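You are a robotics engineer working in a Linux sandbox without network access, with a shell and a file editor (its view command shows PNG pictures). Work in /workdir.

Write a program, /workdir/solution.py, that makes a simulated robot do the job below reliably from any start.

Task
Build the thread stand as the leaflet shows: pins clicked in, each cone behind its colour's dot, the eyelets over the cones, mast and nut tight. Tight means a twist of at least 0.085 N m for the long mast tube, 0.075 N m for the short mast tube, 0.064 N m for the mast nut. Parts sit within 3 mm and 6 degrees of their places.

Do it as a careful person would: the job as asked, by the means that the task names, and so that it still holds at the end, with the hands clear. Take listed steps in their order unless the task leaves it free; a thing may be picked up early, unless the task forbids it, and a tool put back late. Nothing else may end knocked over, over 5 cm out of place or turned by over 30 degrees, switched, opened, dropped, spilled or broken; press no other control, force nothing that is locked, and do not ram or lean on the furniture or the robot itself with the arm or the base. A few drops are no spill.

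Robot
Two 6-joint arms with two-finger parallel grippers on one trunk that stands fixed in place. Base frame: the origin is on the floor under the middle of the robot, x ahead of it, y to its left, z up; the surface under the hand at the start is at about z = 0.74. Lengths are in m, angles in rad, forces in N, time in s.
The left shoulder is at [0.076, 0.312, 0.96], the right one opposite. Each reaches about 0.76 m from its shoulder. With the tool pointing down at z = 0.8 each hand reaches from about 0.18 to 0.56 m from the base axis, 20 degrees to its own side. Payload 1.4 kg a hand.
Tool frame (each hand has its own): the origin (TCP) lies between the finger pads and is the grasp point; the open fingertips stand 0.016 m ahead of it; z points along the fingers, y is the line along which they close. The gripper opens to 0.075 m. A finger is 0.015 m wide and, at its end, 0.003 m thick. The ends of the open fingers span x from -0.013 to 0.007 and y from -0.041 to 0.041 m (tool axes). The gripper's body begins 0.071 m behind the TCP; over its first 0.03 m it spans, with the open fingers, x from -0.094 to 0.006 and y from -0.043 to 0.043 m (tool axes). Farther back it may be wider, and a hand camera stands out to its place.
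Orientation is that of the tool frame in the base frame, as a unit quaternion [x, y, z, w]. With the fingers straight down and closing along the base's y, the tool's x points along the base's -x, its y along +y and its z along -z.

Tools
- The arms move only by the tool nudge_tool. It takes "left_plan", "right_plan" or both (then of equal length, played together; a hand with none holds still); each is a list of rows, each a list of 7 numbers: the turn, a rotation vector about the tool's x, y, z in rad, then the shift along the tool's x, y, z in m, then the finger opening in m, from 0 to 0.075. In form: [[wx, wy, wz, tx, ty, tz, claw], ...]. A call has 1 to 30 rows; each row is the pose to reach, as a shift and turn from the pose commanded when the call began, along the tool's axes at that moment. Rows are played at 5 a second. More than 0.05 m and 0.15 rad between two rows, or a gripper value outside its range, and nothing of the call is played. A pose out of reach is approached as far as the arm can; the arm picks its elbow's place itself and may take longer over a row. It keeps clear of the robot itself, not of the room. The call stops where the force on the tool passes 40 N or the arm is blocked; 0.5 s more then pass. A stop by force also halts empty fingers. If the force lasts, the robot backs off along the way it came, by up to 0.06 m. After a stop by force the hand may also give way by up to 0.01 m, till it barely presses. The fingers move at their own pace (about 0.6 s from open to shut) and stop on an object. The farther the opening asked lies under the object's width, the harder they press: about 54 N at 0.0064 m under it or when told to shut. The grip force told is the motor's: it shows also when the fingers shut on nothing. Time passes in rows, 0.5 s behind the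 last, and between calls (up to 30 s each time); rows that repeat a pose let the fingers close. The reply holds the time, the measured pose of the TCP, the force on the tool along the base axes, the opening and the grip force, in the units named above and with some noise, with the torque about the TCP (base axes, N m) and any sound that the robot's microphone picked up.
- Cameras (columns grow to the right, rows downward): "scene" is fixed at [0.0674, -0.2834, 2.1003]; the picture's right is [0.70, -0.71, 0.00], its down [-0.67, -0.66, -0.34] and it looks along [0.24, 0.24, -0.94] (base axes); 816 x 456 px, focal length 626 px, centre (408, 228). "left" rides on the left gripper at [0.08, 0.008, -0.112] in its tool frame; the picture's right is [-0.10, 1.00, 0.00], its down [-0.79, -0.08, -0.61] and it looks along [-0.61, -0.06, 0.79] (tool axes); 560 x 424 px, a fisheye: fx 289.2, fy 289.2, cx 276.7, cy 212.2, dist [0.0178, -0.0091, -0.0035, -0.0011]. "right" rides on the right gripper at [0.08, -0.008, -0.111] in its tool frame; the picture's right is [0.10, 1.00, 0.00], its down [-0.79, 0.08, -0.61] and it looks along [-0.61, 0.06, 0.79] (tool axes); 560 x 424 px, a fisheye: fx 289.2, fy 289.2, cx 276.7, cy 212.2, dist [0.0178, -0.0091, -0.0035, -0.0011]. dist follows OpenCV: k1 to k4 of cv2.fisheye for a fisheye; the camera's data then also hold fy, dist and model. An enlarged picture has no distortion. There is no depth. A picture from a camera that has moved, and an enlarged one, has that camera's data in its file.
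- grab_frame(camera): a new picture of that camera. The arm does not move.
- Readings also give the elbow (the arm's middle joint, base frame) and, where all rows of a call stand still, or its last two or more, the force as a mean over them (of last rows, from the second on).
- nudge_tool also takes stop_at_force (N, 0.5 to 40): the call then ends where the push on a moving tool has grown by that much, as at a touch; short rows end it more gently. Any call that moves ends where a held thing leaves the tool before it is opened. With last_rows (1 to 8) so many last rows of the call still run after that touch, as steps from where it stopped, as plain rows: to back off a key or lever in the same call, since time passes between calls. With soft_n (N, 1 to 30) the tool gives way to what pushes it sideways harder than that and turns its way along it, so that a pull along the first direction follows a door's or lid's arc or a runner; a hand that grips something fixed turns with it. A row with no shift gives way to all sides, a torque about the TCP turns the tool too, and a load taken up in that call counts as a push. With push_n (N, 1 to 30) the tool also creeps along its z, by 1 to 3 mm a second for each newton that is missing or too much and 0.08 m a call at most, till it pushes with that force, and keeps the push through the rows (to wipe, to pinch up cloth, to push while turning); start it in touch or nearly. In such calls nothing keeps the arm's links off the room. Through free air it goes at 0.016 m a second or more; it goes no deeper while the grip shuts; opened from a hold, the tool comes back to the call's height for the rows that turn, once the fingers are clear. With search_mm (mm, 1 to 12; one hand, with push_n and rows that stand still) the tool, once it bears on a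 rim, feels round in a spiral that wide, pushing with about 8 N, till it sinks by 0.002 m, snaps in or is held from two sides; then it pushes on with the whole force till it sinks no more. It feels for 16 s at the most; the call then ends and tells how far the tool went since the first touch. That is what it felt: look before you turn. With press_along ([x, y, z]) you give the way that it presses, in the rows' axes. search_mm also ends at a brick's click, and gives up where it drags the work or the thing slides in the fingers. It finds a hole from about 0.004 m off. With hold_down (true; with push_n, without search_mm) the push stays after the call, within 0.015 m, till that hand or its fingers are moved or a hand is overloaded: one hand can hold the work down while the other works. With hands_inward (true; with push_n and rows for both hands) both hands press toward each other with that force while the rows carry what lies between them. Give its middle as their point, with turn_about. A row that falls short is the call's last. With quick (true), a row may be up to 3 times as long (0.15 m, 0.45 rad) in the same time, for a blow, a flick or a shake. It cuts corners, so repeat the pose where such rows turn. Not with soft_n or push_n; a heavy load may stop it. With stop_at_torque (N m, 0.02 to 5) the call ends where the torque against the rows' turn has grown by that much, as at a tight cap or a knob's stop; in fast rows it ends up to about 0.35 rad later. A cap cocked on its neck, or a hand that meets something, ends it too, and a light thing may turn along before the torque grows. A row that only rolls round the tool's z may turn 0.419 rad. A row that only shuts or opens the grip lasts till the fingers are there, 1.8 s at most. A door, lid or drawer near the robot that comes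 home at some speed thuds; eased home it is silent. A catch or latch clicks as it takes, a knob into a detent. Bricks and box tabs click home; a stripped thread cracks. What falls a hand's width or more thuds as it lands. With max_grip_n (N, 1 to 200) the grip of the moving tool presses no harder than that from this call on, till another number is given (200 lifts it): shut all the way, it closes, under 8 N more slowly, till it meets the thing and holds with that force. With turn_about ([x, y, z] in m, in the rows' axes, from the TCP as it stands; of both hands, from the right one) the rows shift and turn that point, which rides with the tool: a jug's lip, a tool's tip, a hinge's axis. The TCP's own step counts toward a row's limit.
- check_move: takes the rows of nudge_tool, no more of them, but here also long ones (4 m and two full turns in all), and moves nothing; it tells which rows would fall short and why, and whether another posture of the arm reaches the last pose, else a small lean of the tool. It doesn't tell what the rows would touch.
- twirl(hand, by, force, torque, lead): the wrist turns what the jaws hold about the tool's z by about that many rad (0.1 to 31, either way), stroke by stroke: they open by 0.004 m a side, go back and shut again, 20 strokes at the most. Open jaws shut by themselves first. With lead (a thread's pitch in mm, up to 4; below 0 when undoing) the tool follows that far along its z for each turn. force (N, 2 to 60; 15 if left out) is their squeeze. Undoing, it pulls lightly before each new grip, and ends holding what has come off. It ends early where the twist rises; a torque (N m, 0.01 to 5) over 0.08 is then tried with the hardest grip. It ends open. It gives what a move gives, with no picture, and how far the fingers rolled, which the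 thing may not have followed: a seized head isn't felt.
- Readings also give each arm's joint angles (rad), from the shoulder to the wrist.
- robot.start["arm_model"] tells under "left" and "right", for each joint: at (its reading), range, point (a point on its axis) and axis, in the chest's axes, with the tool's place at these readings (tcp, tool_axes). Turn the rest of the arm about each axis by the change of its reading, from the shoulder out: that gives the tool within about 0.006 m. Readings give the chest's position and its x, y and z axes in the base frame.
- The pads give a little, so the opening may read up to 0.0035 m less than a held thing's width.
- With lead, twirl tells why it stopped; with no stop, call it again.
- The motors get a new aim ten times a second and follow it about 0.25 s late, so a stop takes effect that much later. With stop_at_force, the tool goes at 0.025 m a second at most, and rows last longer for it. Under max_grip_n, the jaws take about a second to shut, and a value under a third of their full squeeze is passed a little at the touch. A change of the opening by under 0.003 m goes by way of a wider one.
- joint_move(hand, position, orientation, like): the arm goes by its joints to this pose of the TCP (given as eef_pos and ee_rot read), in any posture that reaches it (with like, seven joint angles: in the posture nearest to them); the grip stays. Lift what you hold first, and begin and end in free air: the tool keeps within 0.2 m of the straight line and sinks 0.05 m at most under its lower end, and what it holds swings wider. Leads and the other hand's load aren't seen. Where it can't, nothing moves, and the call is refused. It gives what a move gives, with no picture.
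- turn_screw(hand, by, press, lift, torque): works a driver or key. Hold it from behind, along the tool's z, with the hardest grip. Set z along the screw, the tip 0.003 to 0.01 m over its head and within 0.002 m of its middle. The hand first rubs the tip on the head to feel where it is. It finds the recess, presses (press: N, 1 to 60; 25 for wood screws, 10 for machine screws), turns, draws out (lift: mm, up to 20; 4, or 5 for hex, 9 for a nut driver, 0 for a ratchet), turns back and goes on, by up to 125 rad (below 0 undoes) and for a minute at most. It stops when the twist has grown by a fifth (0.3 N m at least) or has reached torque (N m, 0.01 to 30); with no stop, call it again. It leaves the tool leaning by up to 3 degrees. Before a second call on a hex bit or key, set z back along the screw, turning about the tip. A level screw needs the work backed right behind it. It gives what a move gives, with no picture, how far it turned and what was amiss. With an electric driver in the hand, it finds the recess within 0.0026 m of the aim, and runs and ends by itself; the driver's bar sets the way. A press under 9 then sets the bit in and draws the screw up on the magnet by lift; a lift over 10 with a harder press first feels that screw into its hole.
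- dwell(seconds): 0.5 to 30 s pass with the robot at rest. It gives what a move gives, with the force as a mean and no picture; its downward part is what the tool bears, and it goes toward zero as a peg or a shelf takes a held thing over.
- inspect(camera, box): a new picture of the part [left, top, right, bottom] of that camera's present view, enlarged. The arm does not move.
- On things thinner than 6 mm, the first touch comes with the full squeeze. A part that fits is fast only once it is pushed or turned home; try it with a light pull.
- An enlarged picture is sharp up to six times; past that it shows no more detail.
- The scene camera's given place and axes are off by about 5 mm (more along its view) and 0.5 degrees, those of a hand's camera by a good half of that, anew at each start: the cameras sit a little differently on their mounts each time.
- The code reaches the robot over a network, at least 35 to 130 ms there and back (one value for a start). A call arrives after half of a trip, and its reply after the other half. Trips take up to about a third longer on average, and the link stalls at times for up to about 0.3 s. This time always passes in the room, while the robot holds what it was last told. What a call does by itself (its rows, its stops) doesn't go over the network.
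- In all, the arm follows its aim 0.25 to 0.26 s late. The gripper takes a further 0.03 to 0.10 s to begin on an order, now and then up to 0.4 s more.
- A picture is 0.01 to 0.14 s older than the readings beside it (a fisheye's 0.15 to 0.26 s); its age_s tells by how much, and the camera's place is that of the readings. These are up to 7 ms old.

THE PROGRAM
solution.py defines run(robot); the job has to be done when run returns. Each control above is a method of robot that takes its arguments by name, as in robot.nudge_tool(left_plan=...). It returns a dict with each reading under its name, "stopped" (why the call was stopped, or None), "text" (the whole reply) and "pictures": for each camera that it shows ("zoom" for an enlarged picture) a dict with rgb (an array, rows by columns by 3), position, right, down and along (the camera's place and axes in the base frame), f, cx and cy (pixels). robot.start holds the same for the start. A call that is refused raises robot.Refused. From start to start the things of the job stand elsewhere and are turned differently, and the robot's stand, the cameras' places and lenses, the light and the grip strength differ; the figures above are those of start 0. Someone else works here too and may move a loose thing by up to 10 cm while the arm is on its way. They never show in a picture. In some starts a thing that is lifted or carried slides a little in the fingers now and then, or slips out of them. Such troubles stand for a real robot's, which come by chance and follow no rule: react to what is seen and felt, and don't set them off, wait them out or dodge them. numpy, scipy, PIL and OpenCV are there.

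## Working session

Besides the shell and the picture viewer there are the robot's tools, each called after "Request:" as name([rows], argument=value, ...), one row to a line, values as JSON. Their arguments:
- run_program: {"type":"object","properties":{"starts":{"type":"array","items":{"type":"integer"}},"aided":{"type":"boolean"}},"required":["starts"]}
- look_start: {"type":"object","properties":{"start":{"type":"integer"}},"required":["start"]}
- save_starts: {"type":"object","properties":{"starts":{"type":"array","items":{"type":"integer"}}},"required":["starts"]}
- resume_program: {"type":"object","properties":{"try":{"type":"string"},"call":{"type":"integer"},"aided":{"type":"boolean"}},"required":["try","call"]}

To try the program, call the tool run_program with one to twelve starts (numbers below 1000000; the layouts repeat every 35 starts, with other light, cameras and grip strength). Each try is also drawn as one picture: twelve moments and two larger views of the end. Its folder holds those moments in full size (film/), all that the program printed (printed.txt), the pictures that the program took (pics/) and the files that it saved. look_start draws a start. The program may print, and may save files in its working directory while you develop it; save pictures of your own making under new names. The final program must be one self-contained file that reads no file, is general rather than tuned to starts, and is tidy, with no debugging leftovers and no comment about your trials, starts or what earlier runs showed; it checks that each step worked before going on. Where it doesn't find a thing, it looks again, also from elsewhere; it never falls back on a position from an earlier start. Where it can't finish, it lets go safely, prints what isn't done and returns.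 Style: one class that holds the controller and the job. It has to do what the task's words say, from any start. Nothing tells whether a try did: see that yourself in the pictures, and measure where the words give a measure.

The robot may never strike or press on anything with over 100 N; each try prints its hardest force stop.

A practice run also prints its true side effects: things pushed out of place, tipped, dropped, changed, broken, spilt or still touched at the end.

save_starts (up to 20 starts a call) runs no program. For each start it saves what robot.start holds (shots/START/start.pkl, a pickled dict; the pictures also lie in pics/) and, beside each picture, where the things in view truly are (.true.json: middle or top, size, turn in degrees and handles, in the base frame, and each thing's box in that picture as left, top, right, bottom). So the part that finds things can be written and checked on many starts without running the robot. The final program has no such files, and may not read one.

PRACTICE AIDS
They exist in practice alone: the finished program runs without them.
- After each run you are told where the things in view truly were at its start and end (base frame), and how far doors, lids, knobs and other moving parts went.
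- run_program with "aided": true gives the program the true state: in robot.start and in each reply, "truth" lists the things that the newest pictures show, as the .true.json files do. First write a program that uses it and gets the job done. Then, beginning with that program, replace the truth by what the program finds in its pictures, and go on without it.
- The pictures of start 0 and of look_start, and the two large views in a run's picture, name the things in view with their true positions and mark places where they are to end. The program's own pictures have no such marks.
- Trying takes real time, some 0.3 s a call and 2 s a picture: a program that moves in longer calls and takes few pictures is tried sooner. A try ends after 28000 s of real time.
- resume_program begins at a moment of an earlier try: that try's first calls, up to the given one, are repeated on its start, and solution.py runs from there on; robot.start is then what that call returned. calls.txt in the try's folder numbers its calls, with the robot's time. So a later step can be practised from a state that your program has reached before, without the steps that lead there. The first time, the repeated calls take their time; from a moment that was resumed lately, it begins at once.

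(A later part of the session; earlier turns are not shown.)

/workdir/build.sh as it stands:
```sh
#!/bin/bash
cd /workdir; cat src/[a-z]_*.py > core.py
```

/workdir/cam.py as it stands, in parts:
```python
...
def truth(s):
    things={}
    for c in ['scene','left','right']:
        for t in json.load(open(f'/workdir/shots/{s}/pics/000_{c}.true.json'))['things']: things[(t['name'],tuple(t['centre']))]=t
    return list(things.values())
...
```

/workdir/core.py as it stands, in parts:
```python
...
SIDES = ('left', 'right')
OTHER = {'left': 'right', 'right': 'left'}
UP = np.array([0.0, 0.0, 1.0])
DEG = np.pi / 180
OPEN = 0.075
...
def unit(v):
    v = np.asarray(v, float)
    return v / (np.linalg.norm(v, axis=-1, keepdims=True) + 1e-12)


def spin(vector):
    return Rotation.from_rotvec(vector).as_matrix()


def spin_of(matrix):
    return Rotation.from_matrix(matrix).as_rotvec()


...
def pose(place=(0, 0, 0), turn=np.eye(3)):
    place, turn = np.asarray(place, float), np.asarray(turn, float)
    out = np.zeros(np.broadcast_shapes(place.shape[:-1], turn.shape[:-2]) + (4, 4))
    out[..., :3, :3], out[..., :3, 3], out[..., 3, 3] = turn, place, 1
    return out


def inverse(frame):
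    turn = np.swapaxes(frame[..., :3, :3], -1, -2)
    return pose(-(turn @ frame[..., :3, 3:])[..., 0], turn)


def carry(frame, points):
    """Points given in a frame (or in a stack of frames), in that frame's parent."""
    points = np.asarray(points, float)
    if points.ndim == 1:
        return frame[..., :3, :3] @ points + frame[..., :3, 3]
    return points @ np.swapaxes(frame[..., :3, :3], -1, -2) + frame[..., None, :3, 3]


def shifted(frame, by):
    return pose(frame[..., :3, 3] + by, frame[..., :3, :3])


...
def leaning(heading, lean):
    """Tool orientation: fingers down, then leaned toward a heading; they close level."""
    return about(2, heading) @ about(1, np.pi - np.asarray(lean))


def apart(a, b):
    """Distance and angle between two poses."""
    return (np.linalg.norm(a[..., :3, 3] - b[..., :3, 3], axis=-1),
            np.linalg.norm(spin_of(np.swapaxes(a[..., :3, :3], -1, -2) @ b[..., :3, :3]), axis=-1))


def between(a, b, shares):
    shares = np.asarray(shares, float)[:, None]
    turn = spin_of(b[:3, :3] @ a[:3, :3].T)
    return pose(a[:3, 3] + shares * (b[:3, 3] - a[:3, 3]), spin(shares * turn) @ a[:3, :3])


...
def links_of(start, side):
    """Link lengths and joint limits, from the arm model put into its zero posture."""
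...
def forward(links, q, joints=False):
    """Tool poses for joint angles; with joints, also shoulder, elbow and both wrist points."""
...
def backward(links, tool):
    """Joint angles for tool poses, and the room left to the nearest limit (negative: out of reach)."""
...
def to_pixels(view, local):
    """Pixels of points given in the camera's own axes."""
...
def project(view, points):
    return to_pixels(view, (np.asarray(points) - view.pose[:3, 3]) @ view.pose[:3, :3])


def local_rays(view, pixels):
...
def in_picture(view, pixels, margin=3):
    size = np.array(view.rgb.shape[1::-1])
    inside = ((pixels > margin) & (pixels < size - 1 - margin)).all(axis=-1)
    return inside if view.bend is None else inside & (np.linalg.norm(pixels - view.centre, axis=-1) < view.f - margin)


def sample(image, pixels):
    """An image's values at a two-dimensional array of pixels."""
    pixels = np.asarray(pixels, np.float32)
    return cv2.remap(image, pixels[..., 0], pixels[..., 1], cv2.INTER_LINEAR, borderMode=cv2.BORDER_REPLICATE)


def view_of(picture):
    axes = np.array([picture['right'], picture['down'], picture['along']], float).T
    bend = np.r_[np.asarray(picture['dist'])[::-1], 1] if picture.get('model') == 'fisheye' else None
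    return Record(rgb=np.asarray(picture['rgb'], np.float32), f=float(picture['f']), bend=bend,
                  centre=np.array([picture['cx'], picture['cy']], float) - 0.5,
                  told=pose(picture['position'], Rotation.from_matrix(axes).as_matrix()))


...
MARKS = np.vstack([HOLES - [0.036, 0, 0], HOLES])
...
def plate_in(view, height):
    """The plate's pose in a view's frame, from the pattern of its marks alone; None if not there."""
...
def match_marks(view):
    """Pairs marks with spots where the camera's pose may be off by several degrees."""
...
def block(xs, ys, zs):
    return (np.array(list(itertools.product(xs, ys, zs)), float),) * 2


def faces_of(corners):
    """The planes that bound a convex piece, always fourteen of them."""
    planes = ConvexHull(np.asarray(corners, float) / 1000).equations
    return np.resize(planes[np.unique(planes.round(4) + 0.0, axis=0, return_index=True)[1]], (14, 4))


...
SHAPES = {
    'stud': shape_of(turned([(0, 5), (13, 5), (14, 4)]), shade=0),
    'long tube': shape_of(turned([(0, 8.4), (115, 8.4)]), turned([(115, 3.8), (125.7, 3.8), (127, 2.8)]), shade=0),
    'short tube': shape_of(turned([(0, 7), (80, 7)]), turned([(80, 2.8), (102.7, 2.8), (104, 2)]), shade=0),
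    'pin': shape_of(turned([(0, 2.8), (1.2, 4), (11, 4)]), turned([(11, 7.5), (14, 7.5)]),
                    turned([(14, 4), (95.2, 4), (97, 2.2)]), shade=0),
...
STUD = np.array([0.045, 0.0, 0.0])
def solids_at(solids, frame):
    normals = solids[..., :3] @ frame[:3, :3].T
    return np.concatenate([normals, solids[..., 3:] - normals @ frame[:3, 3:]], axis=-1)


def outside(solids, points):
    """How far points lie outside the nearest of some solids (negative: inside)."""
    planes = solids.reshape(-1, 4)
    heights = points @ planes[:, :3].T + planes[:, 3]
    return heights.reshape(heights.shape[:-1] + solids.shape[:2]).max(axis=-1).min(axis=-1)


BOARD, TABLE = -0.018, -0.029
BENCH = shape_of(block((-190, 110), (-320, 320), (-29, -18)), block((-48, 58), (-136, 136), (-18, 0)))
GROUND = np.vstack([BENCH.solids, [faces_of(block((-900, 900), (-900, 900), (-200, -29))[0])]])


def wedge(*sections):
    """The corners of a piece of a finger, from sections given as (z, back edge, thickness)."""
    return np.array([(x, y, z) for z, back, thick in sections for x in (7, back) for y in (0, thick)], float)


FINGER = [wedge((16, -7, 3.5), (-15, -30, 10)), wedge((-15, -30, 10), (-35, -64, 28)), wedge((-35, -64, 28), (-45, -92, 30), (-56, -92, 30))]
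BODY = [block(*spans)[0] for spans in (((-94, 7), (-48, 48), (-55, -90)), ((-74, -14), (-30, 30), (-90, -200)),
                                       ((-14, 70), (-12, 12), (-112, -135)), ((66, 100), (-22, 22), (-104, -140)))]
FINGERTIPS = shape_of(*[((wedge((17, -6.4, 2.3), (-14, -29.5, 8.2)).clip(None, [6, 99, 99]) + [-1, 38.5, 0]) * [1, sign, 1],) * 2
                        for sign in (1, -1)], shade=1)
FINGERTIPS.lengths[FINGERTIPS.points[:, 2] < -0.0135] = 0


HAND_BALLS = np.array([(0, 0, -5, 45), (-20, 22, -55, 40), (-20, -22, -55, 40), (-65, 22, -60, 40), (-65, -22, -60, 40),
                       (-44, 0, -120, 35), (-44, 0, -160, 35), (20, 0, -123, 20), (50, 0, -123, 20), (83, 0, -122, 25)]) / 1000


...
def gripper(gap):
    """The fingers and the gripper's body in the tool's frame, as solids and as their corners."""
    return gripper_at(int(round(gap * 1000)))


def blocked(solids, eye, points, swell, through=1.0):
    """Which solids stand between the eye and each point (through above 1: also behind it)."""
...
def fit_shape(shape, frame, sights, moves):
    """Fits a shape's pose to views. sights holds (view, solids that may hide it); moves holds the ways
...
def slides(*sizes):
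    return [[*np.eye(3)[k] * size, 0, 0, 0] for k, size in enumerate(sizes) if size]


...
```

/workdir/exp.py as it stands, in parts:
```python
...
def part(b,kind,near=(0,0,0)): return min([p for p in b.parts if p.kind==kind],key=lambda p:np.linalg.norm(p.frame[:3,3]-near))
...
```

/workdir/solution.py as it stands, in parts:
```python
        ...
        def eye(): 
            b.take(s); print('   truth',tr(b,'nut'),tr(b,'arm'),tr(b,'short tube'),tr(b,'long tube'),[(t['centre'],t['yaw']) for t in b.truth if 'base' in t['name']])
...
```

View /tmp/t1.png

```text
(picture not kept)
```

```bash
cd /workdir && rm -f placed.pkl sets.pkl views.pkl e?.py f?.py g1.py h?.py v3.py v4.py v5.py && cp src/m_class.py old_m_class.py && python3 - <<'E'
import pickle,numpy as np
P=[]
for s in range(35):
    st=pickle.load(open(f'shots/{s}/start.pkl','rb')); P.append(st['left_eef_pos']+st['right_eef_pos']+[st['left_finger_gap']])
P=np.array(P); print(P.min(0),P.max(0))
E
cat > src/m_class.py <<'E'


# ---------------------------------------------------------------- the arm's errors and bulk

FIT_SPREAD = np.r_[np.array([8, 1, 1, 3, 2, 2]) * DEG, [0.06] * 3, [0.0004] * 3, [0.35 * DEG] * 3, [0.02] * 3]
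LINK_RADIUS, FAR = 0.045, 0.03
TABLE_HEIGHT = 0.74


def true_frames(arm, q, fit):
    """Where the tool and the camera truly are at these read joint angles, by a fit of the arm's errors."""
    tool = arm.root @ forward(arm.links, q + joint_errors(arm, q, fit))
    tool[..., :3, 3] += fit[6:9]
    return tool, tool @ pose(fit[9:12], spin(fit[12:15])) @ arm.eye


def joint_errors(arm, q, fit):
    """Fixed offsets, and sag that grows with each pitch joint's lever to the hand's weight."""
    tool, chain = forward(arm.links, q, joints=True)
    lever = (chain[..., 3:, :] + 0.06 * tool[..., None, :3, 2] - chain[..., :3, :])[..., :2]
    errors = np.zeros(np.shape(q)) + fit[:6]
    errors[..., 1:4] += fit[15:18] * (lever[..., 0] * np.cos(q[..., :1]) + lever[..., 1] * np.sin(q[..., :1]))
    return errors


def fit_errors(arm):
    """The arm's errors that best explain all its sightings of the plate's marks."""
    q = np.array([s.q for s in arm.sightings])
    owner = np.concatenate([[k] * len(s.points) for k, s in enumerate(arm.sightings)])
    points, seen = (np.vstack([getattr(s, name) for s in arm.sightings]) for name in ('points', 'rays'))

    def misses(scaled):
        cameras = true_frames(arm, q, scaled * FIT_SPREAD)[1][owner]
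        due = unit(np.einsum('nij,ni->nj', cameras[:, :3, :3], points - cameras[:, :3, 3]))
        return np.r_[((due - seen) / 0.002).ravel(), scaled]

    return least_squares(misses, arm.fit / FIT_SPREAD, loss='soft_l1', f_scale=3, max_nfev=25).x * FIT_SPREAD


def link_balls(arm, q):
    """Points along the arm from the elbow to the wrist."""
    chain = carry(arm.root, forward(arm.links, q, joints=True)[1]) + arm.fit[6:9]
    mix = np.array([[0.5, 0.5, 0, 0], [0, 1, 0, 0], [0, 0.75, 0.25, 0], [0, 0.5, 0.5, 0], [0, 0.25, 0.75, 0], [0, 0, 1, 0], [0, 0, 0, 1]])
    return mix @ chain


# ---------------------------------------------------------------- the controller and the job

class ThreadStandBuilder:

    def __init__(self, robot):
        self.robot = robot
        self.reply = start = robot.start
        chest = pose(start['chest position'], np.array(start['chest axes']).T)
        self.arms = {}
        for side in SIDES:
            model, lens = start['arm_model'][side], view_of(start['pictures'][side])
            tool = chest @ pose(model['tcp'], Rotation.from_matrix(np.array(model['tool_axes']).T).as_matrix())
            mount = inverse(tool) @ lens.told
            self.arms[side] = Record(links=links_of(start, side), root=pose([-0.4, 0, TABLE - TABLE_HEIGHT]), fit=np.zeros(18),
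                                     sightings=[], lens=lens, mount=mount, eye=mount, eye_shifts=[], masks={},
                                     aim=tool, opening=OPEN, held=None)
        self.plate = np.eye(4)
        self.parts = [Record(kind='stud', seat=pose(STUD))]
        self.fixtures = [BENCH.cloud]
        self.first_views = []
        self.sounds = []

    # ------------------------------------------------------------ readings

    def call(self, name, **arguments):
        reply = getattr(self.robot, name)(**arguments)
        if 'left_eef_pos' in reply:
            self.reply = reply
        if reply.get('heard'):
            self.sounds.append(str(reply['heard']))
        return reply

    def read(self, side):
        return pose(self.reply[side + '_eef_pos'], Rotation.from_quat(self.reply[side + '_ee_rot']).as_matrix())

    def gap(self, side):
        return self.reply[side + '_finger_gap']

    def to_true(self, side, read):
        arm = self.arms[side]
        return true_frames(arm, backward(arm.links, read)[0], arm.fit)[0]

    def joints_for(self, side, tool):
        """The joint angles to be read where the tool truly has these poses, and the room to their limits."""
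        arm = self.arms[side]
        q, room = backward(arm.links, inverse(arm.root) @ shifted(tool, -arm.fit[6:9]))
        q = q - joint_errors(arm, q, arm.fit)
        return q, np.minimum(room, np.minimum(q - arm.links.limits[:, 0], arm.links.limits[:, 1] - q).min(axis=-1))

    def tool(self, side):
        return self.to_true(side, self.read(side))

    def aim(self, side):
        return self.to_true(side, self.arms[side].aim)

    def frame_of(self, part):
        for side, arm in self.arms.items():
            if arm.held is part:
                return self.tool(side) @ part.grip
        return part.frame if part.seat is None else self.plate @ part.seat

    # ------------------------------------------------------------ moving

    def play(self, side, poses, opening=None, **options):
        """Takes the tool through true poses with the fingers at one opening. True if nothing stopped it."""
        arm = self.arms[side]
        arm.opening = arm.opening if opening is None else opening
        rows, last = [], arm.aim
        for goal in forward(arm.links, self.joints_for(side, np.reshape(poses, (-1, 4, 4)))[0]):
            distance, angle = apart(last, goal)
            count = max(1, int(np.ceil(max(distance / 0.049, angle / 0.147))))
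            rows.extend(between(last, goal, np.arange(1, count + 1) / count))
            last = goal
        while rows:
            steps = inverse(arm.aim) @ np.array(rows[:30])
            turns = spin_of(steps[:, :3, :3])
            count = int(np.argmax(np.r_[np.linalg.norm(turns, axis=1), 9] > 2.8))
            plan = np.c_[turns, steps[:, :3, 3], np.full(len(steps), arm.opening)][:count]
            reply = self.call('nudge_tool', **{side + '_plan': plan.tolist()}, **options)
            arm.aim, rows = rows[count - 1], rows[count:]
            distance, angle = apart(arm.aim, self.read(side))
            if reply['stopped'] or ('out of reach' in reply['text'] and (distance > 0.005 or angle > 2 * DEG)):
                arm.aim = self.read(side)
                return False
        return True

    def settle(self, side, tool, within=0.0007):
        """Goes to a pose, makes up for what the soft joints leave over, and tells what is still missing."""
        extra = np.zeros(3)
        for _ in range(3):
            self.play(side, [shifted(tool, extra)] * 2)
            miss = tool[:3, 3] - self.tool(side)[:3, 3]
            if not within < np.linalg.norm(miss) < 0.008:
                break
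            extra = np.clip(extra + 0.8 * miss, -0.004, 0.004)
        return np.linalg.norm(miss)

    # ------------------------------------------------------------ keeping clear

    def surroundings(self, side, skip=(), alone=False):
        """What a hand has to keep clear of, as balls and big solids; alone leaves the other arm out."""
        arm, other = self.arms[side], self.arms[OTHER[side]]
        clouds = self.fixtures + [carry(self.frame_of(part), SHAPES[part.kind].cloud) for part in self.parts
                                  if part is not arm.held and not any(part is one for one in skip)]
        balls = [np.pad(np.vstack(clouds), ((0, 0), (0, 1)))]
        if not alone:
            links = link_balls(other, backward(other.links, other.aim)[0])
            balls += [np.c_[carry(self.aim(OTHER[side]), HAND_BALLS[:, :3]), HAND_BALLS[:, 3] + 0.03],
                      np.c_[links, np.full(len(links), LINK_RADIUS + 0.02)]]
        solids = [*GROUND, *BACKDROP, solids_at(TRUNK, shifted(arm.root, arm.fit[6:9]))]
        return Record(balls=np.vstack(balls), solids=np.array(solids + ([] if self.first_views else [UNSEEN])))

    def clearance(self, side, tools, gap, around, load=None):
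        """How near the arm comes to anything at each of these poses, up to FAR. load is (kind, pose in the tool)."""
        solids, corners = gripper(gap).solids, gripper(gap).corners
        if load:
            solids = np.vstack([solids, solids_at(SHAPES[load[0]].solids, load[1])])
            corners = np.vstack([corners, carry(load[1], SHAPES[load[0]].cloud[::3])])
        centres, radii = around.balls[:, :3], around.balls[:, 3]
        low, high = corners.min(axis=0) - FAR, corners.max(axis=0) + FAR
        elbows = link_balls(self.arms[side], self.joints_for(side, tools)[0])
        coarse = around.balls[(radii > 0) | (np.arange(len(radii)) % 9 == 0)]
        rooms = []
        for tool, links in zip(tools, elbows):
            local = (centres - tool[:3, 3]) @ tool[:3, :3]
            near = (np.abs(local - (low + high) / 2) < (high - low) / 2 + radii[:, None]).all(axis=1)
            rooms.append(min((outside(solids, local[near]) - radii[near]).min(initial=FAR),
                             outside(around.solids, carry(tool, corners)).min(),
                             (cdist(links, coarse[:, :3]) - coarse[:, 3]).min() - LINK_RADIUS))
        return np.array(rooms)

    def way_to(self, side, goal, gap):
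        """Poses that lead through free air to a goal, round whatever is in the way; None if there are none."""
        arm = self.arms[side]
        around, load = self.surroundings(side), arm.held and (arm.held.kind, arm.held.grip)
        ends = np.array([self.aim(side), goal])
        first, last = backward(arm.links, arm.aim)[0], self.joints_for(side, goal)[0]
        tight = self.clearance(side, ends, gap, around, load) - 0.002

        def poses(q):
            return true_frames(arm, q, arm.fit)[0]

        def leg(a, b, step):
            distance, angle = apart(*poses(np.array([a, b])))
            count = int(max(distance / 0.045, angle / 0.135, np.abs(b - a).max() / 0.16) / step) + 1
            return poses(np.linspace(a, b, count + 1)[1:])

        def free(a, b):
            tools = leg(a, b, 0.35)
            away = np.linalg.norm(tools[:, None, :3, 3] - ends[:, :3, 3], axis=2)
            needed = np.minimum((np.minimum(tight, 0.012) + 0.15 * away).min(axis=1), 0.022)
            return all((self.clearance(side, tools[k::5], gap, around, load) >= needed[k::5]).all() for k in range(min(5, len(tools))))

        def vias(end, count):
            shifts = [up * UP - back * end[:3, 2] for up in (0, 0.03, 0.06, 0.1, 0.15, 0.22) for back in (0, 0.05, 0.1)]
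            tools = [shifted(end, np.array(shifts[1:]))]
            if count:
                random = np.random.default_rng(1)
                places = end[:3, 3] + random.normal([-0.05, 0, 0.1], [0.07, 0.1, 0.06], (count, 3))
                tools.append(pose(places, spin(random.normal(0, 0.4, (count, 3))) @ end[:3, :3]))
            q, room = self.joints_for(side, np.vstack(tools))
            return list(q[room > 0.02])

        for count in (0, 30, 150):
            outs, ins, known = [first] + vias(ends[0], count), [last] + vias(ends[1], count), {}
            ways = sorted(itertools.product(range(len(outs)), range(len(ins))), key=lambda way: sum(
                np.abs(b - a).max() + 0.1 * np.any(a != b) for a, b in itertools.pairwise([first, outs[way[0]], ins[way[1]], last])))
            for i, j in ways:
                legs = ((('out', i), first, outs[i]), (('in', j), ins[j], last), ((i, j), outs[i], ins[j]))
                legs = [(key, a, b) for key, a, b in legs if np.any(a != b)]
                if all(known[key] if key in known else known.setdefault(key, free(a, b)) for key, a, b in legs):
                    return [tool for _, a, b in legs for tool in (*leg(a, b, 1), poses(b))] or [goal]
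                if len(known) > 400:
                    break
        return None

    def travel(self, side, goal, opening=None):
        """Takes the hand through free air to a pose. True if it got there."""
        way = self.way_to(side, goal, max(self.gap(side), opening or 0))
        return way is not None and self.play(side, way, opening)

    def park(self, side):
        """Takes a hand out of the way, high up on its own side."""
        sign = 1 if side == 'left' else -1
        rest = pose([0.27, 0.37 * sign, 1.04], leaning(0.2 * sign, 0.2))
        if apart(self.arms[side].aim, rest)[0] > 0.02 and not self.travel(side, self.to_true(side, rest)):
            raise RuntimeError('the %s hand could not get out of the way' % side)

    # ------------------------------------------------------------ looking

    def place_view(self, view):
        arm = self.arms[view.side]
        view.tool, view.pose = true_frames(arm, view.q, arm.fit)
        return view

    def take(self, side, box=None):
        """A picture from a hand's camera, whole or enlarged, with the pose that it was truly taken from."""
        arm = self.arms[side]
        if box is None:
            view = view_of(self.call('grab_frame', camera=side)['pictures'][side])
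            view.free = self.free_mask(side)
        else:
            view = view_of(self.call('inspect', camera=side, box=[int(round(v)) for v in box])['pictures']['zoom'])
        view.side, view.gap = side, self.gap(side)
        view.q = backward(arm.links, view.told @ inverse(arm.mount))[0]
        return self.place_view(view)

    def zoom(self, side, points, margin=20):
        """An enlarged picture that shows these points."""
        arm = self.arms[side]
        pixels = to_pixels(arm.lens, carry(inverse(self.tool(side) @ arm.eye), np.reshape(points, (-1, 3))))
        size = np.array(arm.lens.rgb.shape[1::-1])
        low = np.clip(pixels.min(axis=0) - margin, 0, size - 30)
        return self.take(side, [*low, *np.clip(pixels.max(axis=0) + margin, low + 30, size)])

    def free_mask(self, side):
        """Which pixels of a hand's camera see past its own gripper."""
        arm, gap = self.arms[side], round(self.gap(side) / 0.003) * 0.003
        if gap not in arm.masks:
            height, width = arm.lens.rgb.shape[:2]
            pixels = np.mgrid[1.5:height:4, 1.5:width:4][::-1].transpose(1, 2, 0)
            ends = carry(arm.eye, 0.3 * local_rays(arm.lens, pixels.reshape(-1, 2)))
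            hidden = blocked(gripper(gap).solids[:8], arm.eye[:3, 3], ends, 0.003).any(axis=1).reshape(pixels.shape[:2])
            arm.masks[gap] = cv2.resize(np.float32(in_picture(arm.lens, pixels, 5) & ~hidden), (width, height), interpolation=cv2.INTER_NEAREST)
        return arm.masks[gap]

    def screens(self, view, skip=()):
        """The solids that may hide something from a view."""
        other = OTHER[view.side]
        return np.vstack([solids_at(gripper(view.gap).solids[:7], view.tool), solids_at(gripper(self.gap(other)).solids, self.tool(other))]
                         + [solids_at(SHAPES[part.kind].solids, self.frame_of(part)) for part in self.parts
                            if not any(part is one for one in skip)])

    def outlooks(self, side, middles, dips, reaches, step=15):
        """Reachable tool poses from which the camera has a point in the clear part of its picture."""
        heading, dip, reach = (grid.ravel() for grid in np.meshgrid(np.arange(-150, 151, step) * DEG, np.array(dips) * DEG, reaches))
        eyes = np.reshape(middles, (-1, 1, 3)) - reach[:, None] * leaning(heading, np.pi / 2 - dip)[:, :, 2]
        turns = leaning(heading, np.pi / 2 - dip - 18 * DEG)
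        tools = pose(eyes - turns @ self.arms[side].eye[:3, 3], turns).reshape(-1, 4, 4)
        return tools[self.joints_for(side, tools)[1] > 0.08]

    def in_sight(self, side, tools, points):
        """For each tool pose and each point, whether the camera would show it past the gripper."""
        arm = self.arms[side]
        local = carry(inverse(tools @ arm.eye), points)
        return (sample(self.free_mask(side), to_pixels(arm.lens, local)) > 0.99) & (local[..., 2] > 0.05)

    def go_to_best(self, side, tools, costs, suits=lambda tool: True):
        """Takes a hand to the cheapest of some poses that is clear and suits. Gives that pose's number, or None."""
        around, failures = self.surroundings(side), 0
        for k in np.argsort(costs):
            if costs[k] == np.inf or failures == 3:
                break
            if self.clearance(side, tools[k:k + 1], self.gap(side), around)[0] > 0.02 and suits(tools[k]):
                if self.travel(side, tools[k]):
                    return k
                failures += 1
        return None

    def journey(self, side, tools):
        """How far the joints have to turn for each of these poses."""
        arm = self.arms[side]
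        return np.abs(self.joints_for(side, tools)[0] - backward(arm.links, arm.aim)[0]).max(axis=-1)

    # ------------------------------------------------------------ getting to know the arms and the table

    def find_fingertips(self, view):
        """Learns from a picture of the open fingers how the camera really sits on the hand."""
        arm = self.arms[view.side]
        fit = fit_shape(FINGERTIPS, np.eye(4), [(Record(**{**vars(view), 'pose': arm.mount}), [])], slides(0.003, 0.003, 0.003))
        if fit.share > 0.7:
            arm.eye_shifts.append(fit.frame[:3, 3])
            arm.eye = shifted(arm.mount, -np.median(arm.eye_shifts, axis=0))

    def learn_from(self, view):
        """Fits the arm's errors anew if the view shows the plate's marks."""
        arm = self.arms[view.side]
        if len(arm.eye_shifts) < 3:
            self.find_fingertips(view)
        marks, pixels = match_marks(self.place_view(view))
        if len(marks) >= 5:
            arm.sightings.append(Record(q=view.q, points=MARKS[marks], rays=local_rays(view, pixels)))
            arm.fit = fit_errors(arm)
        return view

    def find_plate(self, side):
        """Looks about until the plate shows, and makes its frame the one that this arm works in."""
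        arm = self.arms[side]
        for middle in ((0.03, 0), (0.03, 0.15), (0.03, -0.15), (-0.1, 0), (0.15, 0), (0.03, 0.3), (0.03, -0.3)):
            tools = self.outlooks(side, [*middle, 0], (55, 65), (0.33, 0.38))
            if self.go_to_best(side, tools, np.abs(tools[:, 0, 1]) + 3 * tools[:, 0, 3]) is not None:
                view = self.take(side)
                plate = plate_in(view, 0.0)
                if plate is not None:
                    for one in (arm, self.arms[OTHER[side]]):
                        one.root = one.root if one.sightings else inverse(plate) @ one.root
                    return self.learn_from(view)
        raise RuntimeError('the base plate is not to be seen')

    def calibrate(self, side):
        """Looks at the plate's marks in postures as unlike as can be, to learn where the hand truly is."""
        arm = self.arms[side]
        views = [self.find_plate(side)]
        for _ in range(9):
            if len(arm.sightings) >= 6:
                break
            tools = self.outlooks(side, [(-0.018, y, 0) for y in (-0.04, 0, 0.04)], (35, 45, 60, 75), (0.24, 0.3))
            novelty = cdist(self.joints_for(side, tools)[0], [view.q for view in views]).min(axis=1)
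            costs = np.where(self.in_sight(side, tools, MARKS).all(axis=1), 0.15 * self.journey(side, tools) - novelty, np.inf)
            if self.go_to_best(side, tools, costs) is not None:
                views.append(self.learn_from(self.take(side)))
        if len(arm.sightings) < 4:
            raise RuntimeError("the %s camera does not make out the plate's marks" % side)
        return views

    def survey(self, cells, views=(), times=3, most=12, learn=False):
        """Takes pictures until each of some places has been seen from several directions."""
        views, middles = list(views), cells[np.unique(np.rint(cells[:, :2] / 0.11), axis=0, return_index=True)[1]]

        def sights(eyes, shown):
            ways = cells - eyes[:, None]
            return unit(ways) * (shown & (np.linalg.norm(ways, axis=2) < 0.45) & (unit(ways)[..., 2] < -0.55))[..., None]

        def worth(ways, earlier):
            return np.linalg.norm(ways, axis=-1) * np.clip((1 - np.einsum('...nd,vnd->...nv', ways, earlier).max(axis=-1)) / 0.08, 0, 1)

        options = {}
        for side in SIDES:
            tools = self.outlooks(side, middles, (50, 62, 75), (0.28, 0.34), 30)
            tools = tools[tools[:, 2, 3] > 0.16]
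            options[side] = tools, sights((tools @ self.arms[side].eye)[:, :3, 3], self.in_sight(side, tools, cells))
        for _ in range(most):
            earlier, need = np.zeros((1, len(cells), 3)), np.full(len(cells), float(times))
            for view in views:
                ways = sights(view.pose[None, :3, 3], sample(view.free, project(view, cells)[None]) > 0.99)
                earlier, need = np.vstack([earlier, ways]), np.maximum(need - worth(ways[0], earlier), 0)
            gains = {side: worth(ways, earlier) @ need / (1 + 0.1 * self.journey(side, tools)) for side, (tools, ways) in options.items()}
            side = max(SIDES, key=lambda side: gains[side].max(initial=0) * (1.3 if views and views[-1].side == side else 1))
            tools, ways = options[side]
            if gains[side].max(initial=0) < 0.04 * len(cells):
                break
            self.park(OTHER[side])
            k = self.go_to_best(side, tools, np.where(gains[side] > 0.02 * len(cells), -gains[side], np.inf))
            if k is None:
                options[side] = tools[:0], ways[:0]
            else:
                views.append(self.learn_from(self.take(side)) if learn else self.take(side))
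        return [self.place_view(view) for view in views]

    def first_survey(self):
        views = []
        for side in SIDES:
            self.park(OTHER[side])
            views += self.calibrate(side)
        self.first_views = self.survey(table_cells(0.04), views, learn=True)
E
python3 - <<'E'
s=open('/workdir/src/c_shapes.py').read()
s=s.replace("""GROUND = np.vstack([BENCH.solids, [faces_of(block((-900, 900), (-900, 900), (-200, -29))[0])]])
""","""GROUND = np.vstack([BENCH.solids, [faces_of(block((-900, 900), (-900, 900), (-200, -29))[0])]])
BACKDROP = [faces_of([(x + z / 2, y, z) for x in (150, 500) for y in (-300, 320) for z in (-29, 260)]),
            faces_of(block((-900, 900), (630, 900), (-200, 900))[0])]
UNSEEN = faces_of(block((-240, 200), (-600, 600), (-200, 110))[0])
TRUNK = faces_of(block((-300, 135), (-450, 450), (0, 880))[0])


def ground_at(places):
    \"\"\"The height of the plate, the board or the table under some places.\"\"\"
    x, y = np.asarray(places)[..., 0], np.abs(np.asarray(places)[..., 1])
    return np.where((np.abs(x - 0.005) < 0.053) & (y < 0.136), 0, np.where((np.abs(x + 0.04) < 0.15) & (y < 0.32), BOARD, TABLE))


def table_cells(step, middle=(0, 0), radius=1.0):
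    \"\"\"A grid of places on the ground, over the part of the table that the hands work on.\"\"\"
    places = np.mgrid[-0.23:0.171:step, -0.44:0.481:step].reshape(2, -1).T
    places = places[np.linalg.norm(places - middle[:2], axis=1) < radius]
    return np.c_[places, ground_at(places)]
""")
open('/workdir/src/c_shapes.py','w').write(s)
s=open('/workdir/src/a_geom.py').read()
s=s.replace("    pixels = np.asarray(pixels, np.float32)\n","    pixels = np.asarray(pixels, np.float32)\n    if pixels.size == 0:\n        return np.zeros(pixels.shape[:2] + image.shape[2:], np.float32)\n")
open('/workdir/src/a_geom.py','w').write(s)
E
./build.sh
cat > dev.py <<'E'
import pickle,time,sys,traceback
import numpy as np
from core import *
import core
np.set_printoptions(precision=4,suppress=True,linewidth=200)
KIND={'cone holder':'holder','overlock cone':'cone','thread guide arm':'arm','spool pin':'pin','long mast tube':'long tube','short mast tube':'short tube','mast nut':'nut'}
def mm(v): return np.round(np.asarray(v)*1000,1)
def slim(v):
    d={k:x for k,x in v.__dict__.items() if k not in('cache',)}; d['rgb']=d['rgb'].astype(np.uint8)
    if 'free' in d: d['free']=d['free'].astype(np.uint8)
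    return d
def logged(cls):
    class Dev(cls):
        def __init__(s,robot,resume=None):
            s.log=[]; s.shots=[]; s.calls=0; s.truth=[]
            if resume:
                s.__dict__.update(pickle.load(open('/workdir/runs/'+resume+'.pkl','rb'))); s.robot=robot
                if 'left_eef_pos' in robot.start: s.reply=robot.start
            else: super().__init__(robot); s.start0={k:v for k,v in robot.start.items()}
        def call(s,name,**a):
            r=super().call(name,**a); s.calls+=1; s.log.append((name,a,{k:v for k,v in r.items() if k!='pictures'}))
            if r.get('truth'): s.truth=r['truth']
            if r.get('stopped') and 'torque grew' not in r['stopped']: print('   !! call',s.calls,'t',r.get('t'),r['stopped'][:200])
            for l in r['text'].split('\n'):
                if 'out of reach' in l: print('   !! call',s.calls,l[:220])
            if r.get('heard'): print('   heard',r['heard'],'call',s.calls)
            return r
        def take(s,side,box=None):
            v=super().take(side,box); v.n=s.calls; v.truth=s.truth; s.shots.append(v); return v
        def checkpoint(s,name):
            pickle.dump({k:v for k,v in s.__dict__.items() if k not in('robot','log','shots')},open(name+'.pkl','wb')); print('CHECKPOINT',name,'call',s.calls,'t',s.reply['t'])
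        def dump(s):
            pickle.dump(dict(start=s.start0,log=s.log,views=[slim(v) for v in s.shots],parts=s.parts,arms={k:{a:b for a,b in v.__dict__.items() if a not in('lens','masks')} for k,v in s.arms.items()}),open('log.pkl','wb'))
    return Dev
def session(robot,fn,resume=None):
    b=logged(ThreadStandBuilder)(robot,resume)
    f=open('out.txt','w',buffering=1); sys.stdout=f
    try: fn(b)
    except Exception: traceback.print_exc(file=f)
    finally: b.dump(); f.close(); sys.stdout=sys.__stdout__
E
cat > fake.py <<'E'
# offline stand-in for planning checks: perfect arms, synthetic marks
from dev import *
import cam
def layout(s):
    T=cam.truth(s); lt=[t for t in T if t['name']=='long mast tube'][0]
    return T,np.array([lt['centre'][0]-0.045,lt['centre'][1]+0.18,0.769])
class Fake(ThreadStandBuilder):
    def __init__(s,n):
        st=pickle.load(open(f'/workdir/shots/{n}/start.pkl','rb')); super().__init__(Record(start=st)); s.reply=dict(st); s.T,s.O=layout(n); s.t=0; s.pics=0
    def call(s,name,**a):
        if name=='nudge_tool':
            for side in SIDES:
                if side+'_plan' in a:
                    p=a[side+'_plan']; r=p[-1]; T=s.arms[side].aim@pose(r[3:6],spin(r[:3])); s.t+=0.5+0.2*len(p)
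                    s.reply[side+'_eef_pos']=T[:3,3]; s.reply[side+'_ee_rot']=Rotation.from_matrix(T[:3,:3]).as_quat(); s.reply[side+'_finger_gap']=r[6]
            s.reply['stopped']=None; s.reply['text']=''
            return s.reply
    def take(s,side,box=None):
        arm=s.arms[side]; v=Record(**vars(arm.lens)); v.free=s.free_mask(side); v.side=side; v.gap=s.gap(side); v.q=backward(arm.links,s.read(side))[0]; s.pics+=1
        return s.place_view(v)
    def learn_from(s,v): s.arms[v.side].sightings.append(0); return s.place_view(v)
    def find_plate(s,side):
        old=core.plate_in; core.plate_in=lambda v,h:s.arms[side].root@pose(s.O)
        try: return super().find_plate(side)
        finally: core.plate_in=old
E
cat > /tmp/q.py <<'E'
import sys; sys.path.insert(0,'/workdir')
from fake import *
for n in (0,4,7,9,12):
    t0=time.time(); b=Fake(n); b.first_survey(); C=table_cells(0.02)
    cnt=sum((sample(v.free,project(v,C)[None])[0]>0.99)&(np.linalg.norm(C-v.pose[:3,3],axis=1)<0.45) for v in b.first_views)
    print(n,b.O,'pics',b.pics,'t',round(b.t),'cpu',round(time.time()-t0,1),'cover',np.bincount(np.minimum(cnt,5)))
    if n==0:
        for v in b.first_views: print('  ',v.side,mm(v.pose[:3,3]),np.degrees(v.q).round())
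E
python3 /tmp/q.py
```

```text
[ 0.2222  0.1121  0.9705  0.2702 -0.446   0.9673  0.0748] [0.3481 0.4994 1.0273 0.3221 0.0266 1.0145 0.0753]
0 [ 0.505 -0.08   0.769] pics 22 t 75 cpu 1.9 cover [  0   0  35 217 162 573]
   left [-293.    80.   311.3] [-50.  26.  67.  76. -13. -49.]
   left [-18.  252.1 212.1] [-27.  43.  59.  65.  24.  60.]
   left [-168.   190.   212.1] [-38.  26.  87.  39.   3.   7.]
   left [-201.7   66.1  212.1] [-49.  42.  63.  50.  -9. -17.]
   left [-222.9  -14.9  212.1] [-51.  50.  46.  72. -25. -64.]
   left [-230.1   40.   212.1] [-49.  38.  67.  56. -20. -46.]
   right [-188.     0.   311.3] [32. 33. 58. 75.  9. 31.]
   right [  36.9 -204.9  212.1] [ 12.  47.  52.  82. -27. -93.]
   right [-168.  -190.   212.1] [ 16.  11. 107.  37. -13. -26.]
   right [-230.1  -40.   212.1] [ 32.  13. 105.  39.  14.  29.]
   right [-168.   150.   212.1] [43. 47. 52. 80. 27. 87.]
   right [-201.7   66.1  212.1] [38. 28. 84. 58. 25. 65.]
   right [ -30.  -200.4  271.2] [-12.  37.  63.  78.  10.  77.]
   left [-74.  476.2 299.4] [-2. 37. 62. 82. -3. 58.]
   left [-30.  312.  299.4] [  8.  36.  63.  81.   3. -82.]
   right [-109.8 -498.2  271.2] [-25.  35.  66.  78. -10. -85.]
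   right [ -30.  -328.   310.4] [  3.  31.  69.  80.   3. -87.]
   left [-219.3  389.3  242.5] [ -8.   3. 111.  45.   8.  20.]
   left [-368.2  359.8  271.2] [-26. -21. 129.  62.   1.   4.]
   right [-150.  -352.   299.4] [-40.  29.  75.  78.  -2.  49.]
   right [-99.3 -29.3 242.5] [30. 47. 49. 63.  0.  0.]
   left [-19.3 469.3 242.5] [ 0. 43. 54. 72. 19. 59.]
4 [ 0.405 -0.03   0.769] pics 20 t 79 cpu 1.9 cover [  0   3  36 212 201 535]
7 [0.405 0.02  0.769] pics 20 t 85 cpu 2.4 cover [  0   2  55 188 209 533]
9 [0.505 0.07  0.769] pics 21 t 75 cpu 2.1 cover [  0   0  32 179 218 558]
12 [ 0.455 -0.03   0.769] pics 20 t 79 cpu 2.6 cover [  0   2  40 244 168 533]
```

```bash
cd /workdir && cat > solution.py <<'E'
import sys; sys.path.insert(0,'/workdir')
from dev import *
def job(b):
    b.first_survey()
    for s in SIDES:
        a=b.arms[s]; print(s,len(a.sightings),np.degrees(a.fit[:6]).round(1),mm(a.fit[6:12]),np.degrees(a.fit[12:15]).round(2),a.fit[15:],mm(a.eye_shifts).tolist())
    print('views',len(b.first_views),'t',b.reply['t'])
def run(robot): session(robot,job)
E
```

```text
(no output)
```

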